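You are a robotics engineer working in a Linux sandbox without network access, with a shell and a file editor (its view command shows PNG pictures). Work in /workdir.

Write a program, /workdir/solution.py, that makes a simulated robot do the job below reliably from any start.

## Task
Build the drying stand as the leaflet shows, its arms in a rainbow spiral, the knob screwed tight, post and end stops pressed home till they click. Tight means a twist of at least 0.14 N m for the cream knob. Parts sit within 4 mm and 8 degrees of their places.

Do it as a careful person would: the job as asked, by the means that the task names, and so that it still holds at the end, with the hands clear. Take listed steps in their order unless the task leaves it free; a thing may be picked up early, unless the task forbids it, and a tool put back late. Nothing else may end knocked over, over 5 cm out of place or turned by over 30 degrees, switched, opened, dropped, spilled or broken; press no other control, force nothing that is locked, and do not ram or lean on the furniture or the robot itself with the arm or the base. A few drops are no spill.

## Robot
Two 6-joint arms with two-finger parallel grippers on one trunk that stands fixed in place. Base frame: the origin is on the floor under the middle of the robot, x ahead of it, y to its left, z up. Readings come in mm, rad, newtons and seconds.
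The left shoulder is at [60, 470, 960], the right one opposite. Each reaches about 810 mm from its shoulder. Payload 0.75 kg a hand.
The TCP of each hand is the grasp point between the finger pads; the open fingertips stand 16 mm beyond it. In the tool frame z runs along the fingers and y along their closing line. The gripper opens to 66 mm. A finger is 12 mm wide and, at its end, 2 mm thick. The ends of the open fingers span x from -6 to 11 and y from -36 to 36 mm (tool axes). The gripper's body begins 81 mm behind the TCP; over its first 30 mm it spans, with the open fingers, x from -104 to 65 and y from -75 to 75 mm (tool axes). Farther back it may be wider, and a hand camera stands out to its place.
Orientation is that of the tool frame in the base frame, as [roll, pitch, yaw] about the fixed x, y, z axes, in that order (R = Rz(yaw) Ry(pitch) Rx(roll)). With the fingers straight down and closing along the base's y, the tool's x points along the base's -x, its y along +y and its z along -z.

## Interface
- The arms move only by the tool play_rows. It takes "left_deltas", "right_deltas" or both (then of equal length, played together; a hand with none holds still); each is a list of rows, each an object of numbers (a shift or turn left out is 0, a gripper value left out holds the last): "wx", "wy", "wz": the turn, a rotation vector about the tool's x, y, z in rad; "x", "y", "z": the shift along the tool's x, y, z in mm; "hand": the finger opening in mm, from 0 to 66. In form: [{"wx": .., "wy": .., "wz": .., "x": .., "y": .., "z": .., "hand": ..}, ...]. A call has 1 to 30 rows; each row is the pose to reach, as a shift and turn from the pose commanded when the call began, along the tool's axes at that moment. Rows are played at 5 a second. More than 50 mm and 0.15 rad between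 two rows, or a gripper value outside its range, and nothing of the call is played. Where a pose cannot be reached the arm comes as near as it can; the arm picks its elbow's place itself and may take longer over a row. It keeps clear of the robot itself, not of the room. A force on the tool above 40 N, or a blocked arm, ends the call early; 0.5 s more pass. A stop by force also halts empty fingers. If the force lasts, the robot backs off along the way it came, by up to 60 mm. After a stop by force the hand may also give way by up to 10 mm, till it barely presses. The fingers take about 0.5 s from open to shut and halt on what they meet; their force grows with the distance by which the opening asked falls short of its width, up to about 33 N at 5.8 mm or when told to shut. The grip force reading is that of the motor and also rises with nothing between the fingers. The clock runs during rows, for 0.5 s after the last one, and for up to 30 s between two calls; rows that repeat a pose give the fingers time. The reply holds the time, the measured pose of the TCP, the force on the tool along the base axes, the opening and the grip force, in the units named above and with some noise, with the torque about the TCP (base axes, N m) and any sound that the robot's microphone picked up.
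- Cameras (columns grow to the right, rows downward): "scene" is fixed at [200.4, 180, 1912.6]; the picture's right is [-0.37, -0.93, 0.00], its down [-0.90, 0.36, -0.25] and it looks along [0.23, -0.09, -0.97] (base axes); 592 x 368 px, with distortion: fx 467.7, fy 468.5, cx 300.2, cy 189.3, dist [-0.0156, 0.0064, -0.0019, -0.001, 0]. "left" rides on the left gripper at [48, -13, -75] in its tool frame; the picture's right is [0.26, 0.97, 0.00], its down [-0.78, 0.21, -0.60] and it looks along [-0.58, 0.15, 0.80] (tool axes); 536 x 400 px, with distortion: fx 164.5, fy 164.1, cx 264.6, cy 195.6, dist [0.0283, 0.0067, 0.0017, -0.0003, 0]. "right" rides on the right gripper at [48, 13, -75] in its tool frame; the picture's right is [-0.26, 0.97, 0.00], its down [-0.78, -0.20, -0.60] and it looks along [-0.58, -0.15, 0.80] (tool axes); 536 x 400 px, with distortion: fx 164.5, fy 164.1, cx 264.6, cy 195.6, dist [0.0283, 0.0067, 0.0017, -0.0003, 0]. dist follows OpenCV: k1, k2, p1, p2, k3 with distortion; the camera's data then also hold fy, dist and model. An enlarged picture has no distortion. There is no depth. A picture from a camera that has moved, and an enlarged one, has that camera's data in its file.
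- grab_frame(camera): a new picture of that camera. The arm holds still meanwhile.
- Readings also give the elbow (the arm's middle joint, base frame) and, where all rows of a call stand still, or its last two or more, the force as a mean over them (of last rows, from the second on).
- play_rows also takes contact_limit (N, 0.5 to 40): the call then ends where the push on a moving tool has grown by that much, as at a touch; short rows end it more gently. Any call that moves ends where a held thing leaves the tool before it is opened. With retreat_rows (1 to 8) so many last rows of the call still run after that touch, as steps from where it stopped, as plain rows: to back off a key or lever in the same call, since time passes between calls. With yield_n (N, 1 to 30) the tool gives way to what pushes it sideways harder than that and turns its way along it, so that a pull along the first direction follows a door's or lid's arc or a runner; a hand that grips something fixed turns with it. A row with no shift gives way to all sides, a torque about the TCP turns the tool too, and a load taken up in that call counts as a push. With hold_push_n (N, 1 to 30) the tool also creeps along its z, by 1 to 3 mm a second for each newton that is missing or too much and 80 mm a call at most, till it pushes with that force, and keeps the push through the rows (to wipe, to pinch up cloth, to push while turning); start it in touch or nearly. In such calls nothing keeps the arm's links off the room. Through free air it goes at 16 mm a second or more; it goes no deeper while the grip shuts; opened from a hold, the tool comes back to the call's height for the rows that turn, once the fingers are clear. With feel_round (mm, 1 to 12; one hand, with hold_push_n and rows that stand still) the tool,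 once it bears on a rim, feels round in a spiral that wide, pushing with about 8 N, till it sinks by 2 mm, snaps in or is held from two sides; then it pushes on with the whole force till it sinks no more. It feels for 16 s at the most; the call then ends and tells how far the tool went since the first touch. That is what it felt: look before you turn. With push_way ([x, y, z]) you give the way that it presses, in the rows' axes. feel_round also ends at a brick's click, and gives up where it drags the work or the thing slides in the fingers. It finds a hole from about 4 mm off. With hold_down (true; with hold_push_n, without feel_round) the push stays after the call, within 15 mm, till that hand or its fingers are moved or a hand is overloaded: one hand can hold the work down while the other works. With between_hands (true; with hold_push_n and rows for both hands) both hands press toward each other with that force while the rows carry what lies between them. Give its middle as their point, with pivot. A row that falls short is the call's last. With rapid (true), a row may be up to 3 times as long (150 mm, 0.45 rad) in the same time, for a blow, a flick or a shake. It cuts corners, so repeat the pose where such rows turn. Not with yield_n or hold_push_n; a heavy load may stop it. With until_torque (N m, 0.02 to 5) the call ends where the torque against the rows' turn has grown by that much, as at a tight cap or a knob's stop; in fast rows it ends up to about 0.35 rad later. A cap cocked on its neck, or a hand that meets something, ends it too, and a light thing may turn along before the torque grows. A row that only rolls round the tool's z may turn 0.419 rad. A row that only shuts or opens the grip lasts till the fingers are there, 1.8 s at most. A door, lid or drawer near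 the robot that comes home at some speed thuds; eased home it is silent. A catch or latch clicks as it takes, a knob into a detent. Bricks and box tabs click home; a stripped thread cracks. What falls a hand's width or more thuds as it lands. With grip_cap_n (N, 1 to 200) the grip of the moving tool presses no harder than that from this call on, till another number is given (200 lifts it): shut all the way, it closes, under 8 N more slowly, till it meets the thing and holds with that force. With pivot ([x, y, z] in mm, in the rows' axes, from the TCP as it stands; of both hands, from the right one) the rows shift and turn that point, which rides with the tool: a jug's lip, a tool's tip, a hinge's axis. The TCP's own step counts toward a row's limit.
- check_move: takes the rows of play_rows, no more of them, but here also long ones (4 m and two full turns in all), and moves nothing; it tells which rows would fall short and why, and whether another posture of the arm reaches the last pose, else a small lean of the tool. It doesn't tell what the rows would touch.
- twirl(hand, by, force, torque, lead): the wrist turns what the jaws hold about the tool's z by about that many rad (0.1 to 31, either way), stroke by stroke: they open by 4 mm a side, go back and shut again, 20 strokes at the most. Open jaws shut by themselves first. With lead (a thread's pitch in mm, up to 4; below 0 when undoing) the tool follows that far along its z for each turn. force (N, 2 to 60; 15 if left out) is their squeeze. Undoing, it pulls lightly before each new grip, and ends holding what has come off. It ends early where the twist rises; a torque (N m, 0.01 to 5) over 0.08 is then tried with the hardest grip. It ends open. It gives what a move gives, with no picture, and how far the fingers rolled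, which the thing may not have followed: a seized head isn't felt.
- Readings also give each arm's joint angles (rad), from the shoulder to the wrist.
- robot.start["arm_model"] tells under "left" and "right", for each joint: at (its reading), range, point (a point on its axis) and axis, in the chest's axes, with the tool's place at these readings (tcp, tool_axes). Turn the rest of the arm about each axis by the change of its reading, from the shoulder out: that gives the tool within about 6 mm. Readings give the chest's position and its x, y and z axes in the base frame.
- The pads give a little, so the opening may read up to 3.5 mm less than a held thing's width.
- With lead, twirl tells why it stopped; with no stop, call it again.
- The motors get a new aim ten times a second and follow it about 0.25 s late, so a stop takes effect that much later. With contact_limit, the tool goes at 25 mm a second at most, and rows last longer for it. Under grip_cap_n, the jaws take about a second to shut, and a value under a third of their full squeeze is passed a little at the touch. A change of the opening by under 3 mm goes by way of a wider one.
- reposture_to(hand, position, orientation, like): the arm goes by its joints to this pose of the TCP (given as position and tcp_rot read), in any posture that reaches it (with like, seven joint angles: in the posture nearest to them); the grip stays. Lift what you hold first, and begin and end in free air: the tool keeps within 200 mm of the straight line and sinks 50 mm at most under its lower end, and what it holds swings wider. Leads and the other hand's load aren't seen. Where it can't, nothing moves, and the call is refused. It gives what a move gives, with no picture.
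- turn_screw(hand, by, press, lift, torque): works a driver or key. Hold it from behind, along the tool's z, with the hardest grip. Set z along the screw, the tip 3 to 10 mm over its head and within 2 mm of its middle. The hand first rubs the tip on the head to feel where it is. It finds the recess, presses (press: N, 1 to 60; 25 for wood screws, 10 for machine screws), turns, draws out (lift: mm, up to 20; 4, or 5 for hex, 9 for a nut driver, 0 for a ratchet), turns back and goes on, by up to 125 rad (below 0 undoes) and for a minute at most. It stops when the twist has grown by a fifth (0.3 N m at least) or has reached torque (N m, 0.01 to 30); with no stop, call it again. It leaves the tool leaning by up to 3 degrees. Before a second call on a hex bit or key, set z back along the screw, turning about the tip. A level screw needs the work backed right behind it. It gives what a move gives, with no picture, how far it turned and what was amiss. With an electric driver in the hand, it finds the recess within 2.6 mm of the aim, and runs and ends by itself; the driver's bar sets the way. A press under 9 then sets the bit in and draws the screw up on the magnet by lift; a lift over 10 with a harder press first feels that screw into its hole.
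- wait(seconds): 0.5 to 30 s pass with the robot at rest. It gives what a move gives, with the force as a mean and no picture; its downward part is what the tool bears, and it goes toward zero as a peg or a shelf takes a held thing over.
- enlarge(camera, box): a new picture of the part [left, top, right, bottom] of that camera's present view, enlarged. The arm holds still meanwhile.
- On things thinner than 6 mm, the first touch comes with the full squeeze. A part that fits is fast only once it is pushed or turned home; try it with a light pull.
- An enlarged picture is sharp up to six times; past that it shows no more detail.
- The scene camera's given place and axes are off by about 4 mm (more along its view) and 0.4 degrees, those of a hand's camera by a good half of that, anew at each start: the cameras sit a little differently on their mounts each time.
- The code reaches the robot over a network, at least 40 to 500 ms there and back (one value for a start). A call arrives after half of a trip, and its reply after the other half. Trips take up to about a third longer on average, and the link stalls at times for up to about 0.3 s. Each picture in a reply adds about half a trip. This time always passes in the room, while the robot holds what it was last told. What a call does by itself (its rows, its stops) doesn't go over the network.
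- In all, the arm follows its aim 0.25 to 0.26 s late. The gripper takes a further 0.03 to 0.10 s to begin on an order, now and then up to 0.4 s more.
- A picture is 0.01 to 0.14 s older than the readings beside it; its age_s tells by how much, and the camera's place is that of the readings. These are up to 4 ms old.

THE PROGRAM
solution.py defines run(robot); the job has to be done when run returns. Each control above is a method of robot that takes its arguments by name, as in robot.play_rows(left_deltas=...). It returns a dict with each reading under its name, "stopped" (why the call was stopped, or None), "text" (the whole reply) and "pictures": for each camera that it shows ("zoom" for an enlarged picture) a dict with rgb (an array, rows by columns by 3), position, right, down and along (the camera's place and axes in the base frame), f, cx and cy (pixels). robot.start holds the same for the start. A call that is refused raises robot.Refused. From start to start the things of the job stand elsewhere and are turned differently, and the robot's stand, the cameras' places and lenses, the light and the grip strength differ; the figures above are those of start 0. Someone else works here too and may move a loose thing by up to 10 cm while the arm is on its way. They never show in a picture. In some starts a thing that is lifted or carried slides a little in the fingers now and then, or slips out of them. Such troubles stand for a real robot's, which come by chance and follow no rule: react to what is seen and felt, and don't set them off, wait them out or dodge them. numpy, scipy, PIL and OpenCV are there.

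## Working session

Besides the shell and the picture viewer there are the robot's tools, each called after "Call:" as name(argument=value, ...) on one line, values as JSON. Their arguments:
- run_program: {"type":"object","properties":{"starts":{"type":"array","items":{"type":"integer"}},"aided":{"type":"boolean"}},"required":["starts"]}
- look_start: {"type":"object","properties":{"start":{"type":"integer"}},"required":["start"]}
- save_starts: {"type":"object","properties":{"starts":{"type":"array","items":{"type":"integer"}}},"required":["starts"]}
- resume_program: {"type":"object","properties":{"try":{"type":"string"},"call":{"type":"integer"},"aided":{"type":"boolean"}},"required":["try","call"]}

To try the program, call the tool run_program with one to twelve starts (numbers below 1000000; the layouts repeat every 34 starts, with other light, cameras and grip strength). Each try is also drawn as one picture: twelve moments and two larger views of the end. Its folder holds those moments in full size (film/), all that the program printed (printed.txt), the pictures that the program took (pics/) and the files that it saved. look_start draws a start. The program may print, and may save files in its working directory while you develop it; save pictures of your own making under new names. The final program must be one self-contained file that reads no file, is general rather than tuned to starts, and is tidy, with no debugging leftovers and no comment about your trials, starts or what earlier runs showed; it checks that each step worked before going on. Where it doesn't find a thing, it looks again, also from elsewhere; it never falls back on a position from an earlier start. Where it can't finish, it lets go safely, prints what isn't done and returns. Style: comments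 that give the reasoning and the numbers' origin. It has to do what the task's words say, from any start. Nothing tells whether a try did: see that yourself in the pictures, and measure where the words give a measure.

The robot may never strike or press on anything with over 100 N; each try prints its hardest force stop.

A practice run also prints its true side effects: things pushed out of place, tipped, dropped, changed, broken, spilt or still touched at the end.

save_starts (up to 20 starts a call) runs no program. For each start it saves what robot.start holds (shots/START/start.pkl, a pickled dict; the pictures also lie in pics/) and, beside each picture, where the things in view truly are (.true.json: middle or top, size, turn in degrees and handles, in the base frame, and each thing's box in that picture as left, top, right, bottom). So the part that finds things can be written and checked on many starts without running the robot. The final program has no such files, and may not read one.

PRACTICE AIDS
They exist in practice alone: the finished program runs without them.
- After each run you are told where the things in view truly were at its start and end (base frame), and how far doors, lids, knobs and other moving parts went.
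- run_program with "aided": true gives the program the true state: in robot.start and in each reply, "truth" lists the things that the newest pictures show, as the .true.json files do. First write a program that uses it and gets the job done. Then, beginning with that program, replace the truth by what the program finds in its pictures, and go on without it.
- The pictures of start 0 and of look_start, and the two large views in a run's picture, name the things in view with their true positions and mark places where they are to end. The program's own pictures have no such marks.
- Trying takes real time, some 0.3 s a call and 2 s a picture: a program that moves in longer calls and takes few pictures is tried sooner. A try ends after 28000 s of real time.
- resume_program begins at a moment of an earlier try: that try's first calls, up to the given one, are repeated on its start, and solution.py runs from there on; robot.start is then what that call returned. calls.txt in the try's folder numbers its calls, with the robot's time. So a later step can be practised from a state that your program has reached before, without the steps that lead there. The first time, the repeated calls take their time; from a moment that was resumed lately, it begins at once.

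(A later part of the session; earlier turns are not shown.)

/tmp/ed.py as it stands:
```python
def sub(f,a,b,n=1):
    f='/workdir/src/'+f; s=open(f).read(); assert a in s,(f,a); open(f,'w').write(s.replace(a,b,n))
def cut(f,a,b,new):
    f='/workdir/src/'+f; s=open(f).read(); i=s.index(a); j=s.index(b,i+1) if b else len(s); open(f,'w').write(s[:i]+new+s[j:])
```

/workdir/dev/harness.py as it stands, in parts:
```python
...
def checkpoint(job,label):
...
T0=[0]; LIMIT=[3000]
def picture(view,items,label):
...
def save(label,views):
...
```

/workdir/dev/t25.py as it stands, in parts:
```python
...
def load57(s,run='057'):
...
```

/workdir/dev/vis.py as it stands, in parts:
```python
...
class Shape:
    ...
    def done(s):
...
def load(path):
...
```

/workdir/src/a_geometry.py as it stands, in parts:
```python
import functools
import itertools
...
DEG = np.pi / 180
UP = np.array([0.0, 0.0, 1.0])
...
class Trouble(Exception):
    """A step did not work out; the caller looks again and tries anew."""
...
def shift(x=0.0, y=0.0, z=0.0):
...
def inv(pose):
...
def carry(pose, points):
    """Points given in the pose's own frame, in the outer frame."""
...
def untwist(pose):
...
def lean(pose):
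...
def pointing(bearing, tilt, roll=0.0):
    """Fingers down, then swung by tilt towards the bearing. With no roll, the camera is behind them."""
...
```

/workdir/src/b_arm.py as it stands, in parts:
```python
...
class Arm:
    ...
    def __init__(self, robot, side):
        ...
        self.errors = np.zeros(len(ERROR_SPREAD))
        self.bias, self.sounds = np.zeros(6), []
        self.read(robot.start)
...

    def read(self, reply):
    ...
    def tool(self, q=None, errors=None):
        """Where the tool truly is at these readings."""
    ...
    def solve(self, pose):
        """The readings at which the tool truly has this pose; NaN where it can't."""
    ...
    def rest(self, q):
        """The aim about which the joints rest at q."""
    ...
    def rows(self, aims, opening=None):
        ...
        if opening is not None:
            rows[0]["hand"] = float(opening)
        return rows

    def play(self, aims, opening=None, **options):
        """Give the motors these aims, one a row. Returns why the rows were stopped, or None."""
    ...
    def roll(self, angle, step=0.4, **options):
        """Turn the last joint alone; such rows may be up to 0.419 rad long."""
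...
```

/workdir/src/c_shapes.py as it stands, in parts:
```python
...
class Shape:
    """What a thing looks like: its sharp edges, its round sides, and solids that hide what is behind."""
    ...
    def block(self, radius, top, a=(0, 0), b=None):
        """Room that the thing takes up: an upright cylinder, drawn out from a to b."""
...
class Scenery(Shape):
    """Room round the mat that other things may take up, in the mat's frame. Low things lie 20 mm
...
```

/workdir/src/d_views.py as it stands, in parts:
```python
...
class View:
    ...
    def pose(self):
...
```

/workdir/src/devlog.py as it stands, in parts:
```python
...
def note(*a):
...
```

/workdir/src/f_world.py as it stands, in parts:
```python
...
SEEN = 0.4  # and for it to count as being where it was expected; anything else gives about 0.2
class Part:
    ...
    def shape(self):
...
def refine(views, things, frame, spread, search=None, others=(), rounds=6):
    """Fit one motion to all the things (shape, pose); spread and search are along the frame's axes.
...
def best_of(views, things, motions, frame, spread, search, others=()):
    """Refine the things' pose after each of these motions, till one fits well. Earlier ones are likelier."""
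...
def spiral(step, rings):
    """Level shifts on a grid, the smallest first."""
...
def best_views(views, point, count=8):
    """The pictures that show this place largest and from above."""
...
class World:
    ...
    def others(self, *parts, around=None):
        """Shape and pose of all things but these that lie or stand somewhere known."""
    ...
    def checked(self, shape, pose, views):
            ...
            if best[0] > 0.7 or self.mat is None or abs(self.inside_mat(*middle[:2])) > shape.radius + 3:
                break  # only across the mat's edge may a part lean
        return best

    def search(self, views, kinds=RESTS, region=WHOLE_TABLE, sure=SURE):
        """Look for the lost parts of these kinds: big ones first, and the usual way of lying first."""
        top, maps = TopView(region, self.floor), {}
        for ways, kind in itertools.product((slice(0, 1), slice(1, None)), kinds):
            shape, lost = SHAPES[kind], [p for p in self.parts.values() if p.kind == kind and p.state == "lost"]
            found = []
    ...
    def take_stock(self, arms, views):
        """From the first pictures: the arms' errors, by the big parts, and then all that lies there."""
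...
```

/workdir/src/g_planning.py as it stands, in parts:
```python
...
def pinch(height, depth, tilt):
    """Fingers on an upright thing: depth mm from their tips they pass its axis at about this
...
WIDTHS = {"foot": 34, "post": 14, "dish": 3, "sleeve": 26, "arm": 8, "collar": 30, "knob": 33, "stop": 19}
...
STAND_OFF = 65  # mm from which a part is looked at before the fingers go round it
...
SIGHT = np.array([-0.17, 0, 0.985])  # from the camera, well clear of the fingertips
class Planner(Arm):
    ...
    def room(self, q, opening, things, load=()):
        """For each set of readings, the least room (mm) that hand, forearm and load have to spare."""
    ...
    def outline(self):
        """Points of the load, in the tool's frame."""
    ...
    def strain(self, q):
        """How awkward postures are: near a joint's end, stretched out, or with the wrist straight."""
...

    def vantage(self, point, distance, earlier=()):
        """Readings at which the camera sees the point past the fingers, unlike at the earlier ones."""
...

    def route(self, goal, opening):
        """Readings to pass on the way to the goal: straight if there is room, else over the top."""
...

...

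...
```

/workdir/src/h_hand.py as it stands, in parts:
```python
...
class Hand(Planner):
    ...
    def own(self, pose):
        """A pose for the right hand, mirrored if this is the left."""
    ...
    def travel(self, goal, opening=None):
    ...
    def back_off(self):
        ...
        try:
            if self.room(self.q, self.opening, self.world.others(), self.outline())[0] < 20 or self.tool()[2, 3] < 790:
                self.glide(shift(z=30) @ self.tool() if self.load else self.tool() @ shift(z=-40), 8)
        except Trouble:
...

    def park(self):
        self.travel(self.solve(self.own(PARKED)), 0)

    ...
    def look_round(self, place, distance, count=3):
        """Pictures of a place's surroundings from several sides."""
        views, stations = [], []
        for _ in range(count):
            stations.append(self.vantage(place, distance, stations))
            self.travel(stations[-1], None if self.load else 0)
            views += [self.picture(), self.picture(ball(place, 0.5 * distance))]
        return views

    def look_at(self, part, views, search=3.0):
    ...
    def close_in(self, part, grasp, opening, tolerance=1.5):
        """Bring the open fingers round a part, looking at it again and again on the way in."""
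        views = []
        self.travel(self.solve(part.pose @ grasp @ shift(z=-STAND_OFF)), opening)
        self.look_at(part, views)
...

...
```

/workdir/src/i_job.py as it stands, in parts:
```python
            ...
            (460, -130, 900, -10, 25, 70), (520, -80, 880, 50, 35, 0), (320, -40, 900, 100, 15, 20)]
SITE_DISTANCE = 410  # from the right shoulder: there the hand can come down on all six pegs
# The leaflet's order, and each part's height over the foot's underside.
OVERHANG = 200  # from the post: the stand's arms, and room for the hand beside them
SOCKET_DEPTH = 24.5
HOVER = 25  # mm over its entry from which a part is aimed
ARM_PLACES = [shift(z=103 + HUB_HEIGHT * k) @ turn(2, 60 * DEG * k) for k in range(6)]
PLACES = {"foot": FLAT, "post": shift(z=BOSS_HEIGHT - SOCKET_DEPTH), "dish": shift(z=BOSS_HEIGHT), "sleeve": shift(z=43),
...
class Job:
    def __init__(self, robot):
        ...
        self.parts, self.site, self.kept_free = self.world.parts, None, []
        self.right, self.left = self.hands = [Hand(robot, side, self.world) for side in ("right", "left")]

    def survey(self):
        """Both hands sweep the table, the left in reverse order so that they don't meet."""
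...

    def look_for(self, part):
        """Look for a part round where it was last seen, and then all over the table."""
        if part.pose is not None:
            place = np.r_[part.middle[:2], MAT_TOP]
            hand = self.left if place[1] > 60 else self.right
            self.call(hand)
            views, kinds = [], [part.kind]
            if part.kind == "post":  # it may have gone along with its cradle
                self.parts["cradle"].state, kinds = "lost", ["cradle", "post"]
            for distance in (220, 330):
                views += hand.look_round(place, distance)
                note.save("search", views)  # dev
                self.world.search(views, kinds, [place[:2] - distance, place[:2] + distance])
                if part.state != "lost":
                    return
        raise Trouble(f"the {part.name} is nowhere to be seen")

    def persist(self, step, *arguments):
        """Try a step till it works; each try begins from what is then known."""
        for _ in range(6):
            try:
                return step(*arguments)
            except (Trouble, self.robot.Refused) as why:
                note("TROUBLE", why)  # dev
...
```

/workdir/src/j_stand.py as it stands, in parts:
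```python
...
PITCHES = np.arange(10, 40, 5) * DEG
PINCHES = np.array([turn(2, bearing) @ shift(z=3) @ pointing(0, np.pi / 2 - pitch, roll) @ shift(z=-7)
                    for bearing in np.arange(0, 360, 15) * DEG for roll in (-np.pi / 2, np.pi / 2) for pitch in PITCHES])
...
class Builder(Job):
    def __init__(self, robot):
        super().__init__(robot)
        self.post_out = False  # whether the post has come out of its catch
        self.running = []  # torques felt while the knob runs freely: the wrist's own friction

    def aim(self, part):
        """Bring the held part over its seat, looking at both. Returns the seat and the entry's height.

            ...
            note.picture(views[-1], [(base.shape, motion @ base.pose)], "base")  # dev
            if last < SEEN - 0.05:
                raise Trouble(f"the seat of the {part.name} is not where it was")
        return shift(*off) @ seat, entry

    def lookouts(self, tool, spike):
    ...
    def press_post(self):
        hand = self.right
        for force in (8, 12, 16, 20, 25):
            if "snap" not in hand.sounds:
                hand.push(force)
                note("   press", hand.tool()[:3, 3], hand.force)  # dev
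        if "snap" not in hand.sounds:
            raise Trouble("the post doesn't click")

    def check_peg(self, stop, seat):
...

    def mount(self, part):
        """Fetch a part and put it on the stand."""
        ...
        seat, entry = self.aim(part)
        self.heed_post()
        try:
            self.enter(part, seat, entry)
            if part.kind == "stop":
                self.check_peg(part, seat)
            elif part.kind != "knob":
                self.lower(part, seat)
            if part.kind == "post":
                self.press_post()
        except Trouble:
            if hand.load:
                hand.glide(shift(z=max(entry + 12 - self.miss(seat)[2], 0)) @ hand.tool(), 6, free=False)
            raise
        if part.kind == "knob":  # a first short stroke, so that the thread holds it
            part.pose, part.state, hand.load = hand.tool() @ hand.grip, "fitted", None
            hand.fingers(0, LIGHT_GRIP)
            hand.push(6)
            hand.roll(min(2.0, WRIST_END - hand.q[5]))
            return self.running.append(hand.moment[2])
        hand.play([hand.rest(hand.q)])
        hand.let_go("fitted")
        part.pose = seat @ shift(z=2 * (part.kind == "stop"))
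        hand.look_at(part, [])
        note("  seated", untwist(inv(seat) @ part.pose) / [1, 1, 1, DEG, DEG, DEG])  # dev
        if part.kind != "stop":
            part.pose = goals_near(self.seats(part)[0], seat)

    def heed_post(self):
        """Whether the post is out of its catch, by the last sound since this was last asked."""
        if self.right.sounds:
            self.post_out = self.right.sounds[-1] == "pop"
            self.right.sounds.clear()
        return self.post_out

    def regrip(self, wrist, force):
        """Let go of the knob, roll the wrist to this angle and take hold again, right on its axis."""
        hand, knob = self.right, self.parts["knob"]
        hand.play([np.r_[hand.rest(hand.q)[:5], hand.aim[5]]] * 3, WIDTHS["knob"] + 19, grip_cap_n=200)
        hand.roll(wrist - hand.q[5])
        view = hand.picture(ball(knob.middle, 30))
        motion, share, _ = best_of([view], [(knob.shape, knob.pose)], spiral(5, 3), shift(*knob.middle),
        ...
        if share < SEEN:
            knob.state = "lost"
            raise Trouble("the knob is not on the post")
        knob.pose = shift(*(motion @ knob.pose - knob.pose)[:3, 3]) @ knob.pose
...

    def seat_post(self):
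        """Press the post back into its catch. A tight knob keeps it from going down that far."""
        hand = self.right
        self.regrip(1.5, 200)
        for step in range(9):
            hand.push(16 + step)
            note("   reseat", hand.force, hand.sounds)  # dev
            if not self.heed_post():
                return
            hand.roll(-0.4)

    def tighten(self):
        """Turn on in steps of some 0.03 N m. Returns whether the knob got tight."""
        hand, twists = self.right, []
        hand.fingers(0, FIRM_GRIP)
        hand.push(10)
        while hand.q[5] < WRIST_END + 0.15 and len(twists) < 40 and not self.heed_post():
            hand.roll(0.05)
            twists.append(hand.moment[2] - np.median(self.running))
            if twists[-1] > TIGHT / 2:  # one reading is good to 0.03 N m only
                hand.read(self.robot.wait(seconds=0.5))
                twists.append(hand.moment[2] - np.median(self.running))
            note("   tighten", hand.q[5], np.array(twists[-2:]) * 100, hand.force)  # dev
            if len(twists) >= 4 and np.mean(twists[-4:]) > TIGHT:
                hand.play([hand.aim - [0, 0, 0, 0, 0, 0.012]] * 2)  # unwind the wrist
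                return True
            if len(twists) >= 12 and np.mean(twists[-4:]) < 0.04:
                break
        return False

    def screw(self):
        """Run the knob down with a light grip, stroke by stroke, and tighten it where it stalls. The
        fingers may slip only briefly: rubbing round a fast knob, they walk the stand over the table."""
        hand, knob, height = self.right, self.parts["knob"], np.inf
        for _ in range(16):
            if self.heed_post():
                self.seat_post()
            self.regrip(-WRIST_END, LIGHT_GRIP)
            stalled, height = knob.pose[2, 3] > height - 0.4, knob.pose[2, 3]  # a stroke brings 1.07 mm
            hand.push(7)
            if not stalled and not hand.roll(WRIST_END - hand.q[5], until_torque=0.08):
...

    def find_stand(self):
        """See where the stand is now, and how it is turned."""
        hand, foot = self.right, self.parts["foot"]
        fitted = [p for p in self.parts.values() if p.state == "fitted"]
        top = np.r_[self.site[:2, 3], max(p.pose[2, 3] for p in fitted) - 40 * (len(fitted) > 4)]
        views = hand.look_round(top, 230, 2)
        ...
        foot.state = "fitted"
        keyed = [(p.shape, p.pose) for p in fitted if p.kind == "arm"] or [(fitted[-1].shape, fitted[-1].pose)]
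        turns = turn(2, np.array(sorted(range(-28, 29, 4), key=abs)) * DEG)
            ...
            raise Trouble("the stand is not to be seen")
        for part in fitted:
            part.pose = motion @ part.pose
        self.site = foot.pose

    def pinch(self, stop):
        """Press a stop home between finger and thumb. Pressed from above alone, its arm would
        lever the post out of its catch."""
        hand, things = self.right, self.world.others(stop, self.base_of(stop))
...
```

```bash
cd /workdir; cp -r src /tmp/src_c7; cat > /tmp/e.py <<'E'
from ed import *
cut('i_job.py','    def look_for(','    def persist(','''    def look_for(self, part):
        """Look for a part round where it was last seen, and then all over the table."""
        places = [(place, 270) for place in carry(self.world.mat, SEARCH_PLACES)]
        if part.pose is not None:
            last = np.r_[part.middle[:2], MAT_TOP]
            places = [(last, 200), (last, 320), *sorted(places, key=lambda p: np.linalg.norm(p[0] - last))]
        cradle, views = self.parts["cradle"], []
        for place, distance in places:
            hand = self.left if place[1] > 30 else self.right
            self.call(hand)
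            views = views[-12:] + hand.look_round(place, distance)
            note.save("search", views)  # dev
            region = place[:2] - 1.2 * distance, place[:2] + 1.2 * distance
            if part.kind == "post":  # it may have gone along with its cradle
                state, cradle.state = cradle.state, "lost"
                self.world.search(views, ["cradle"], region)
                cradle.state = state if cradle.state == "lost" else "loose"
            self.world.search(views, [part.kind], region)
            if part.state != "lost":
                return
        raise Trouble(f"the {part.name} is nowhere to be seen")

''')
sub('i_job.py','SITE_DISTANCE = 410','''# Places in the mat's frame round which a part is looked for that the sweep has missed.
SEARCH_PLACES = [(150, 130, 0), (130, 380, 0), (150, -130, 0), (100, -380, 0), (-80, -150, 0), (-80, 250, 0), (0, -620, 0)]
SITE_DISTANCE = 410''')
sub('i_job.py','''for side in ("right", "left")]
''','''for side in ("right", "left")]
        self.sounds = self.left.sounds = self.right.sounds
''')
sub('i_job.py','''# The leaflet's order, and each part's height over the foot's underside.
OVERHANG''','OVERHANG')
sub('i_job.py','ARM_PLACES = [',"# The leaflet's order, and each part's pose over the foot's underside.\nARM_PLACES = [")
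sub('h_hand.py','''        for _ in range(count):
            stations.append(self.vantage(place, distance, stations))
            self.travel(stations[-1], None if self.load else 0)
            views += [self.picture(), self.picture(ball(place, 0.5 * distance))]
        return views
''','''        for q in self.vantages(place, distance, count):
            self.travel(q, None if self.load else 0)
            views += [self.picture(), self.picture(ball(place, 0.5 * distance))]
        return views
''')
sub('h_hand.py','        views, stations = [], []\n','        views = []\n')
cut('g_planning.py','    def vantage(','    def route(','''    def vantages(self, point, distance, count):
        """Up to so many readings at which the camera sees the point past the fingers, from unlike sides."""
        turns = pointing(np.arange(0, 360, 20)[:, None] * DEG, np.arange(-30, 61, 15) * DEG).reshape(-1, 4, 4)
        q = self.solve(shift(*point) @ turns @ shift(*-self.mount[:3, 3] - distance * SIGHT))
        sights, things, chosen = turns[:, :3, :3] @ SIGHT, self.world.others(), []
        costs = self.strain(q) + 0.3 * np.nan_to_num(np.abs(q - self.q).sum(1)) + 4 * (1 + sights[:, 2])
        while len(chosen) < count and np.isfinite(costs.min()):
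            k = costs.argmin()
            costs[k] = np.inf
            if self.room(q[k], self.opening, things, self.outline())[0] > 15:
                chosen.append(q[k])
                costs += 4 * np.exp(-np.sum((sights - sights[k]) ** 2, 1) / 0.15) + turns[:, :3, 0] @ turns[k, :3, 0]
        return chosen

''')
sub('j_stand.py','shift(z=3) @ pointing','shift(z=1) @ pointing')
sub('j_stand.py','''        self.running = []''','''        self.stand_astray = False  # whether it may have been shifted since it was last seen
        self.clicked = set()  # the stops that are home
        self.running = []''')
sub('j_stand.py','''            if last < SEEN - 0.05:
                raise Trouble(f"the seat''','''            if last < SEEN - 0.05:
                self.stand_astray = True
                raise Trouble(f"the seat''')
sub('j_stand.py','''        hand = self.right
        for force in (8, 12, 16, 20, 25):
            if "snap" not in hand.sounds:
                hand.push(force)
                note("   press", hand.tool()[:3, 3], hand.force)  # dev
        if "snap" not in hand.sounds:
            raise Trouble("the post doesn't click")
''','''        for force in (8, 12, 16, 20, 25):
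            if self.heed_post():
                self.right.push(force)
                note("   press", self.right.tool()[:3, 3], self.right.force)  # dev
        if self.heed_post():
            raise Trouble("the post doesn't click")
''')
sub('j_stand.py','self.post_out = False  # whether the post has come out of its catch','self.post_out = True  # whether the post is out of its catch')
cut('j_stand.py','    def mount(','    def regrip(','''    def look_on_stand(self, part):
        """A part that got lost at the stand may be on it: in its seat, or stuck above it."""
        hand, (goals, rise) = self.right, self.seats(part)
        seat = nearest(goals, part.pose)
        if np.hypot(*(part.pose - seat)[:2, 3]) > 30:
            return
        self.ready()
        self.call(hand)
        heights = np.arange(0, rise - HOVER, 4)
        heights = heights[np.argsort(np.minimum(heights, np.abs(heights - (part.pose - seat)[2, 3]) + 1))]
        starts = shift(z=heights)
        if part.kind == "stop":
            starts = np.concatenate([shift(z=z) @ spiral(5, 2) for z in (2, 6)])
        middle = carry(seat, part.shape.middle)[0]
        views = hand.look_round(middle + UP * heights.mean(), 130 + heights.max() / 2 + part.shape.radius, 2)
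        motion, share, _ = best_of(views, [(part.shape, seat)], starts, seat, [3, 3, 3, 0.01, 0.01, 0.05],
                                   [2, 2, 2, 0.005, 0.005, 0.02], self.world.others(part, around=middle))
        note("on stand", part.name, share, untwist(inv(seat) @ motion @ seat))  # dev
        for view in views: note.picture(view, [(part.shape, motion @ seat)], "on stand")  # dev
        if share > SEEN + 0.05:
            part.pose, part.state = motion @ seat, "loose"

    def take_again(self, part):
        """Take hold of a part that is on the stand but not home. Returns its seat, if it is there."""
        goals, rise = self.seats(part)
        off = (part.pose - goals[0])[:3, 3]
        if part.state != "loose" or np.hypot(*off[:2]) > 15 or lean(part.pose) > 15 * DEG or off[2] < -5:
            return None
        seat = shift(*off[:2]) @ nearest(goals, part.pose)
        if part.kind != "post" and (off[2] < 3.5 or part.kind in ("knob", "stop")):
            part.state = "fitted"
            return seat
        plan = self.right.plan(part, [seat], 0)
        if not plan:
            raise Trouble(f"the {part.name} is stuck out of reach")
        self.right.grab(part, plan[1])
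        return seat

    def mount(self, part):
        """Get a part to its place in the stand, from wherever it is."""
        hand = self.right
        if self.stand_astray:
            self.find_stand()
        if part.state == "lost" and part.pose is not None:
            self.look_on_stand(part)
        seat = None if part.state == "lost" else self.take_again(part)
        if part.state == "fitted":
            return
        threaded, entry = seat is not None, self.seats(part)[1] - HOVER
        if not threaded:
            self.fetch(part)
            note.checkpoint(self, part.name + " held")  # dev
            seat = self.aim(part)
        self.heed_post()
        try:
            if not threaded:
                self.enter(part, seat, entry)
            if part.kind == "stop":
                self.check_peg(part, seat)
            elif part.kind != "knob":
                self.lower(part, seat)
            if part.kind == "post":
                self.press_post()
        except Trouble:
            if hand.load:
                hand.glide(shift(z=max(entry + 12 - self.miss(seat)[2], 0)) @ hand.tool(), 6, free=False)
            raise
        if part.kind == "knob":  # a first short stroke, so that the thread holds it
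            part.pose, part.state, hand.load = hand.tool() @ hand.grip, "fitted", None
            hand.fingers(0, LIGHT_GRIP)
            hand.push(6)
            hand.roll(min(2.0, WRIST_END - hand.q[5]))
            return self.running.append(hand.moment[2])
        hand.play([hand.rest(hand.q)])
        hand.let_go("fitted")
        if part.kind == "stop":
            self.heed_stop(part)
        part.pose = seat @ shift(z=2 * (part.kind == "stop"))
        hand.look_at(part, [])
        note("  seated", untwist(inv(seat) @ part.pose) / [1, 1, 1, DEG, DEG, DEG])  # dev
        if part.kind != "stop":
            if (part.pose - seat)[2, 3] > 3.5:
                part.state = "loose"
                raise Trouble(f"the {part.name} sits too high")
            part.pose = nearest(self.seats(part)[0], seat)

    def heed_post(self):
        """Whether the post is out of its catch, by the last sound since this was last asked."""
        if self.sounds:
            self.post_out = self.sounds[-1] == "pop"
            self.sounds.clear()
        return self.post_out

    def heed_stop(self, stop):
        """Whether the stop is home: while it is handled, the first click is its own."""
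        if stop not in self.clicked and "snap" in self.sounds:
            self.sounds.remove("snap")
            self.clicked.add(stop)
        return stop in self.clicked

''')
sub('j_stand.py','looking at both. Returns the seat and the entry\'s height.','looking at both. Returns the seat.')
sub('j_stand.py','        return shift(*off) @ seat, entry\n','        return shift(*off) @ seat\n')
sub('j_stand.py','''            knob.state = "lost"
            raise Trouble("the knob is not on the post")''','''            knob.state, self.stand_astray = "lost", True
            raise Trouble("the knob is not on the post")''')
cut('j_stand.py','    def seat_post(','    def find_stand(','''    def seat_post(self):
        """Press the post back into its catch. A tight knob keeps it from going down that far."""
        hand = self.right
        self.regrip(1.5, 200)
        for step in range(9):
            hand.push(16 + step)
            note("   reseat", hand.force, self.sounds)  # dev
            if not self.heed_post():
                break
            hand.roll(-0.4)
        self.post_out = False  # five times the force that the catch needs: with no click, it was in

    def tighten(self):
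        """Turn on in steps of some 0.03 N m. Returns the twist that was reached."""
        hand, twists = self.right, [0.0] * 3
        hand.fingers(0, FIRM_GRIP)
        hand.push(12)
        for step in range(30):
            hand.roll(0.05)
            twists.append(hand.moment[2] - np.median(self.running))
            if twists[-1] > TIGHT / 2:  # one reading is good to 0.03 N m only
                hand.read(self.robot.wait(seconds=0.5))
                twists.append(hand.moment[2] - np.median(self.running))
            note("   tighten", hand.q[5], np.array(twists[-2:]) * 100, hand.force)  # dev
            reached = np.mean(twists[-4:])
            # Where the twist stays low the knob still runs; where it stops growing, the stand turns along.
            if (reached > TIGHT or self.heed_post() or step > 8 and reached < 0.04
                    or sum(twist > TIGHT / 2 for twist in twists) > 14):
                break
        hand.play([hand.aim - [0, 0, 0, 0, 0, 0.012]] * 2)  # unwind the wrist
        return reached

    def screw(self):
        """Run the knob down with a light grip, stroke by stroke, and tighten it where it stalls. The
        fingers may slip only briefly: rubbing round a fast knob, they walk the stand over the table."""
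        hand, knob, height = self.right, self.parts["knob"], np.inf
        self.mount(knob)
        stalled = knob in self.clicked
        if np.linalg.norm(carry(hand.tool(), TIP) - knob.middle) > 15:
            plan = hand.plan(knob, [knob.pose], 0)
            if not plan:
                raise Trouble("the knob is out of reach")
            self.stand_astray = True
            hand.close_in(knob, plan[1], WIDTHS["knob"] + 19)
        self.stand_astray = True
        for _ in range(24):
            if self.heed_post():
                self.seat_post()
            self.regrip(-WRIST_END, LIGHT_GRIP)
            if stalled or knob.pose[2, 3] > height - 0.4:  # a stroke brings 1.07 mm
                twist = self.tighten()
                stalled, height = twist > 0.04, np.inf
                if twist > TIGHT:
                    hand.fingers(WIDTHS["knob"] + 19)
                    if not self.heed_post():
                        self.clicked.add(knob)
                        return hand.glide(hand.tool() @ shift(z=-40), 8)
            else:
                hand.push(7)
                stalled, height = hand.roll(WRIST_END - hand.q[5], until_torque=0.08), knob.pose[2, 3]
                note("  stroke", stalled, hand.q[5], hand.moment[2], hand.force, hand.opening, self.sounds)  # dev
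                self.running += [] if stalled else [hand.moment[2]]
        raise Trouble("the knob doesn't get tight")

''')
sub('j_stand.py','''        hand, foot = self.right, self.parts["foot"]
        fitted =''','''        hand, foot = self.right, self.parts["foot"]
        self.call(hand)
        fitted =''')
sub('j_stand.py','''keyed = [(p.shape, p.pose) for p in fitted if p.kind == "arm"] or [(fitted[-1].shape, fitted[-1].pose)]''',
 '''keyed = [(p.shape, p.pose) for p in fitted if p.kind in ("arm", "post")] or [(foot.shape, self.site)]''')
sub('j_stand.py','''        for part in fitted:
            part.pose = motion @ part.pose
        self.site = foot.pose
''','''        for part in fitted:
            part.pose = motion @ part.pose
        if len(fitted) == 1:
            hand.read_socket(foot)
        self.site, self.stand_astray = foot.pose, False
        self.kept_free = [(Shape().block(OVERHANG, 50), foot.pose)]
''')
cut('j_stand.py','        self.heed_post()\n        for force in (10, 20):',None,'''        self.heed_post()
        for force in (10, 20, 30):
            if not self.heed_stop(stop):
                hand.fingers(0, force)
                note("  pinched", hand.opening, hand.force, self.sounds)  # dev
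        hand.fingers(PINCH_OPENING)
        hand.glide(hand.tool() @ shift(z=-STAND_OFF), 8)
        if not self.heed_stop(stop):
            raise Trouble(f"the {stop.name} doesn't click")

    def fit_stop(self, stop):
        self.mount(stop)
        if stop not in self.clicked:
            self.pinch(stop)
        if self.heed_post():
            self.screw()

    def build(self):
        """Go through the leaflet's steps. Returns those that are not done."""
        self.persist(self.survey)
        for part in map(self.parts.get, PLACES):
            with contextlib.suppress(Trouble, self.robot.Refused):  # it is looked for again in its turn
                self.ready(part)
        note.checkpoint(self, "surveyed")  # dev
        self.persist(self.place_foot)
        for part in map(self.parts.get, list(PLACES)[1:]):
            note("STEP", part.name)  # dev
            if part.kind == "stop":
                self.persist(self.fit_stop, part)
            elif part.kind == "knob":
                self.persist(self.screw)
            else:
                self.persist(self.mount, part)

    def clear_off(self):
        """Set down whatever is held, and take both hands away."""
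        for step in (self.ready, self.left.park, self.right.park):
            with contextlib.suppress(Trouble):
                self.persist(step)


def nearest(goals, pose):
    """Of poses that differ by a turn, the one most like this."""
    return min(goals, key=lambda goal: np.abs(goal - pose)[:3, :3].sum())
''')
sub('a_geometry.py','import functools','import contextlib\nimport functools')
E
PYTHONPATH=/tmp python3 /tmp/e.py
cat > dev/script.py <<'E'
from harness import *
import resource
def script(job):
    LIMIT[0]=3000
    try:
        job.build(); print('DONE')
    except Trouble as e: print('NOT DONE',e)
    job.clear_off()
    u=resource.getrusage(resource.RUSAGE_SELF)
    print('real',round(time.time()-T0[0]),'cpu',round(u.ru_utime),'MB',u.ru_maxrss//1024)
E
cd dev; export PYTHONPATH=$PYTHONPATH:/workdir/src; python3 -m pyflakes ../src/*.py 2>&1 | grep -v -E "may be undefined|unable to detect" | head; python3 - <<'E'
from t25 import *
import resource
job,views=load57(9); J=Builder(type('R',(),{'start':pickle.load(open('/workdir/shots/9/start.pkl','rb'))}))
for v in views: v.arm=J.right if v.arm.side=='right' else J.left; v.arm.mount=(job.right if v.arm.side=='right' else job.left).mount
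t=time.time(); J.world.take_stock(J.hands,views); print(time.time()-t,resource.getrusage(0).ru_maxrss//1024)
for pl in carry(J.world.mat,SEARCH_PLACES): print(pl,len((J.left if pl[1]>30 else J.right).vantages(pl,270,3)))
E
```

```text
python3.13: No module named pyflakes
   0 found foot 0.59 [548.3 118.3 725.6] 0.89
   0 found dish 0.79 [620.7 430.3 722.0] 1.12
   0 rejected dish 0.44 [613.5 437.6 731.9]
   0 found yellow 0.79 [323.2 -184.4 730.6] 0.80
   0 found blue 0.76 [388.1 -80.6 730.0] 1.20
   0 found orange 0.74 [308.3 335.7 727.5] 2.07
   0 found purple 0.73 [386.8 284.2 730.3] 1.86
   0 found red 0.67 [390.6 -125.5 730.1] 1.36
   0 found green 0.49 [455.4 303.2 732.3] 1.41
   0 rejected arm 0.45 [323.4 -183.6 729.4]
   0 rejected arm 0.44 [390.8 -125.7 730.9]
   0 rejected arm 0.42 [322.5 -183.8 731.3]
   0 found foot 0.77 [549.1 118.5 736.0] 0.06
   0 found dish 0.82 [621.2 429.7 735.9] 0.07
   0 found yellow 0.81 [323.9 -182.4 735.9] 0.03
   0 found red 0.80 [392.1 -123.8 735.9] 0.09
   0 found blue 0.77 [389.2 -78.7 736.2] 0.12
   0 found orange 0.76 [310.4 336.1 735.7] 0.07
   0 found green 0.75 [459.1 305.8 736.1] 0.04
   0 found purple 0.75 [389.8 285.6 735.7] 0.02
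   0 found cradle 0.80 [328.1 90.8 736.9] 0.29
   0 found post 0.75 [328.5 192.0 755.3] 90.22
   0 rejected post 0.74 [327.5 -0.9 754.5]
   0 found sleeve 0.76 [620.3 -29.6 735.8] 0.02
   0 found knob 0.81 [604.2 -320.5 735.4] 0.04
   0 found collar 0.76 [583.6 -260.9 736.9] 0.02
   0 found red arm's stop 0.80 [591.7 -159.3 734.9] 0.02
   0 found orange arm's stop 0.77 [673.0 -391.9 729.6] 0.01
   0 found yellow arm's stop 0.77 [591.9 -109.4 735.0] 0.01
   0 found green arm's stop 0.75 [531.7 -159.2 735.1] 0.02
   0 found blue arm's stop 0.73 [514.2 -50.1 735.2] 0.05
   0 found purple arm's stop 0.71 [531.4 -209.1 735.1] 0.01
30.499876737594604 325
[607.12 216.47 735.99] 3
[588.42 466.57 736.  ] 3
[605.77 -43.53 735.99] 3
[ 554.47 -293.26  735.99] 3
[375.67 -62.33 735.99] 3
[377.74 337.66 736.  ] 3
[ 453.23 -532.74  735.99] 3
```

```bash
cd /workdir; df -h . /tmp | cat; du -sh runs dev/ck; cat > /tmp/e.py <<'E'
from ed import *
sub('f_world.py','''                break  # only across the mat's edge may a part lean
        return best
''','''                break  # only across the mat's edge may a part lean
        near = best_views(views, carry(best[1], POST_LENGTH * UP)[0], 4)
        if shape is SHAPES["post"] and near:  # its two ends differ by the stud alone
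            stud = refine(near, [(SHAPES["stud"], best[1])], best[1] @ shift(z=POST_LENGTH), [1, 1, 1, 1e-3, 1e-3, 1e-3])[1]
            note("stud", best[0], stud)  # dev
            return best[0] + 0.3 * (stud - 0.6), best[1]
        return best
''')
sub('b_arm.py','self.bias, self.sounds = np.zeros(6), []','self.bias, self.sounds, self.shut = np.zeros(6), [], False')
sub('b_arm.py','''            rows[0]["hand"] = float(opening)
''','''            rows[0]["hand"], self.shut = float(opening), opening == 0
''')
cut('h_hand.py','        try:\n            if self.room(self.q','    def park','''        try:
            if self.load and self.load.kind == "foot":
                return self.let_go("loose")
            if self.shut and not self.load and self.opening > 1.5:  # they are on something that is to stay
                self.fingers(min(self.opening + 16, 66))
            if self.room(self.q, self.opening, self.world.others(), self.outline())[0] < 20 or self.tool()[2, 3] < 790:
                self.glide(shift(z=30) @ self.tool() if self.load else self.tool() @ shift(z=-40), 8)
        except (Trouble, self.robot.Refused):
            self.play([self.rest(self.q)])

''')
sub('j_stand.py','''            if hand.load:
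                hand.glide(shift(z=max(entry + 12 - self.miss(seat)[2], 0)) @ hand.tool(), 6, free=False)
            raise
''','''            self.draw_out(seat, entry)
            raise
''')
sub('j_stand.py','''    def look_on_stand(''','''    def draw_out(self, seat, entry):
        """Lift the held part clear for another try. If it won't come, it is left where it sticks."""
        hand = self.right
        try:
            if hand.load:
                hand.glide(shift(z=max(entry + 12 - self.miss(seat)[2], 0)) @ hand.tool(), 6, free=False)
        except Trouble:
            if hand.load:
                hand.let_go("loose")

    def look_on_stand(''')
E
PYTHONPATH=/tmp python3 /tmp/e.py; cd dev; export PYTHONPATH=$PYTHONPATH:/workdir/src; python3 - <<'E' | grep -E "stud|post|START"
from t25 import *
for s in (4,6,7,9,10,12):
    job,views=load57(s); W=job.world; W.scenery=Scenery(); W.parts['post'].state='lost'; print('START',s); W.search(views,['post'])
E
```

```text
Filesystem      Size  Used Avail Use% Mounted on
/dev/vda        252G  3.1G   79G   4% /
/dev/vda        252G  3.1G   79G   4% /
1.5G	runs
98M	dev/ck
START 4
   0 stud 0.77 0.38
   0 stud 0.81 0.63
   0 stud 0 0.26
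   0 stud 0 0.23
   0 stud 0 0.27
   0 found post 0.82 [279.8 187.0 754.6] 90.01
   0 rejected post 0.70 [280.8 -9.0 754.3]
START 6
   0 stud 0.70 0.20
   0 stud 0.76 0.58
   0 stud 0.44 0.29
   0 stud 0.45 0.46
   0 stud 0.35 0.30
   0 found post 0.76 [282.8 186.6 754.2] 90.01
   0 rejected post 0.58 [280.0 -9.2 754.1]
START 7
   0 stud 0.64 0.15
   0 stud 0.73 0.52
   0 stud 0.32 0.44
   0 stud 0.40 0.17
   0 stud 0.40 0.41
   0 found post 0.70 [282.1 189.5 754.3] 90.05
   0 rejected post 0.50 [281.1 -7.1 754.5]
START 9
   0 stud 0.74 0.14
   0 stud 0.75 0.52
   0 stud 0.42 0.26
   0 stud 0.47 0.38
   0 stud 0.50 0.55
   0 found post 0.73 [329.3 191.7 754.7] 90.05
   0 rejected post 0.60 [328.2 -1.1 754.7]
   0 rejected post 0.49 [265.5 -95.7 729.9]
START 10
   0 stud 0.69 0.15
   0 stud 0.78 0.62
   0 stud 0.43 0.37
   0 stud 0.46 0.32
   0 stud 0.44 0.45
   0 found post 0.79 [278.5 191.0 754.5] 89.99
   0 rejected post 0.55 [278.6 -4.0 754.6]
START 12
   0 stud 0.73 0.11
   0 stud 0.80 0.61
   0 stud 0.38 0.21
   0 stud 0.44 0.29
   0 stud 0.41 0.24
   0 found post 0.80 [335.2 187.5 754.5] 90.00
   0 rejected post 0.58 [335.1 -4.7 754.4]
```

```bash
cd /workdir; sed -i 's/0.3 \* (stud - 0.6)/0.3 * (stud - 0.5)/' src/f_world.py
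```

```text
(no output)
```

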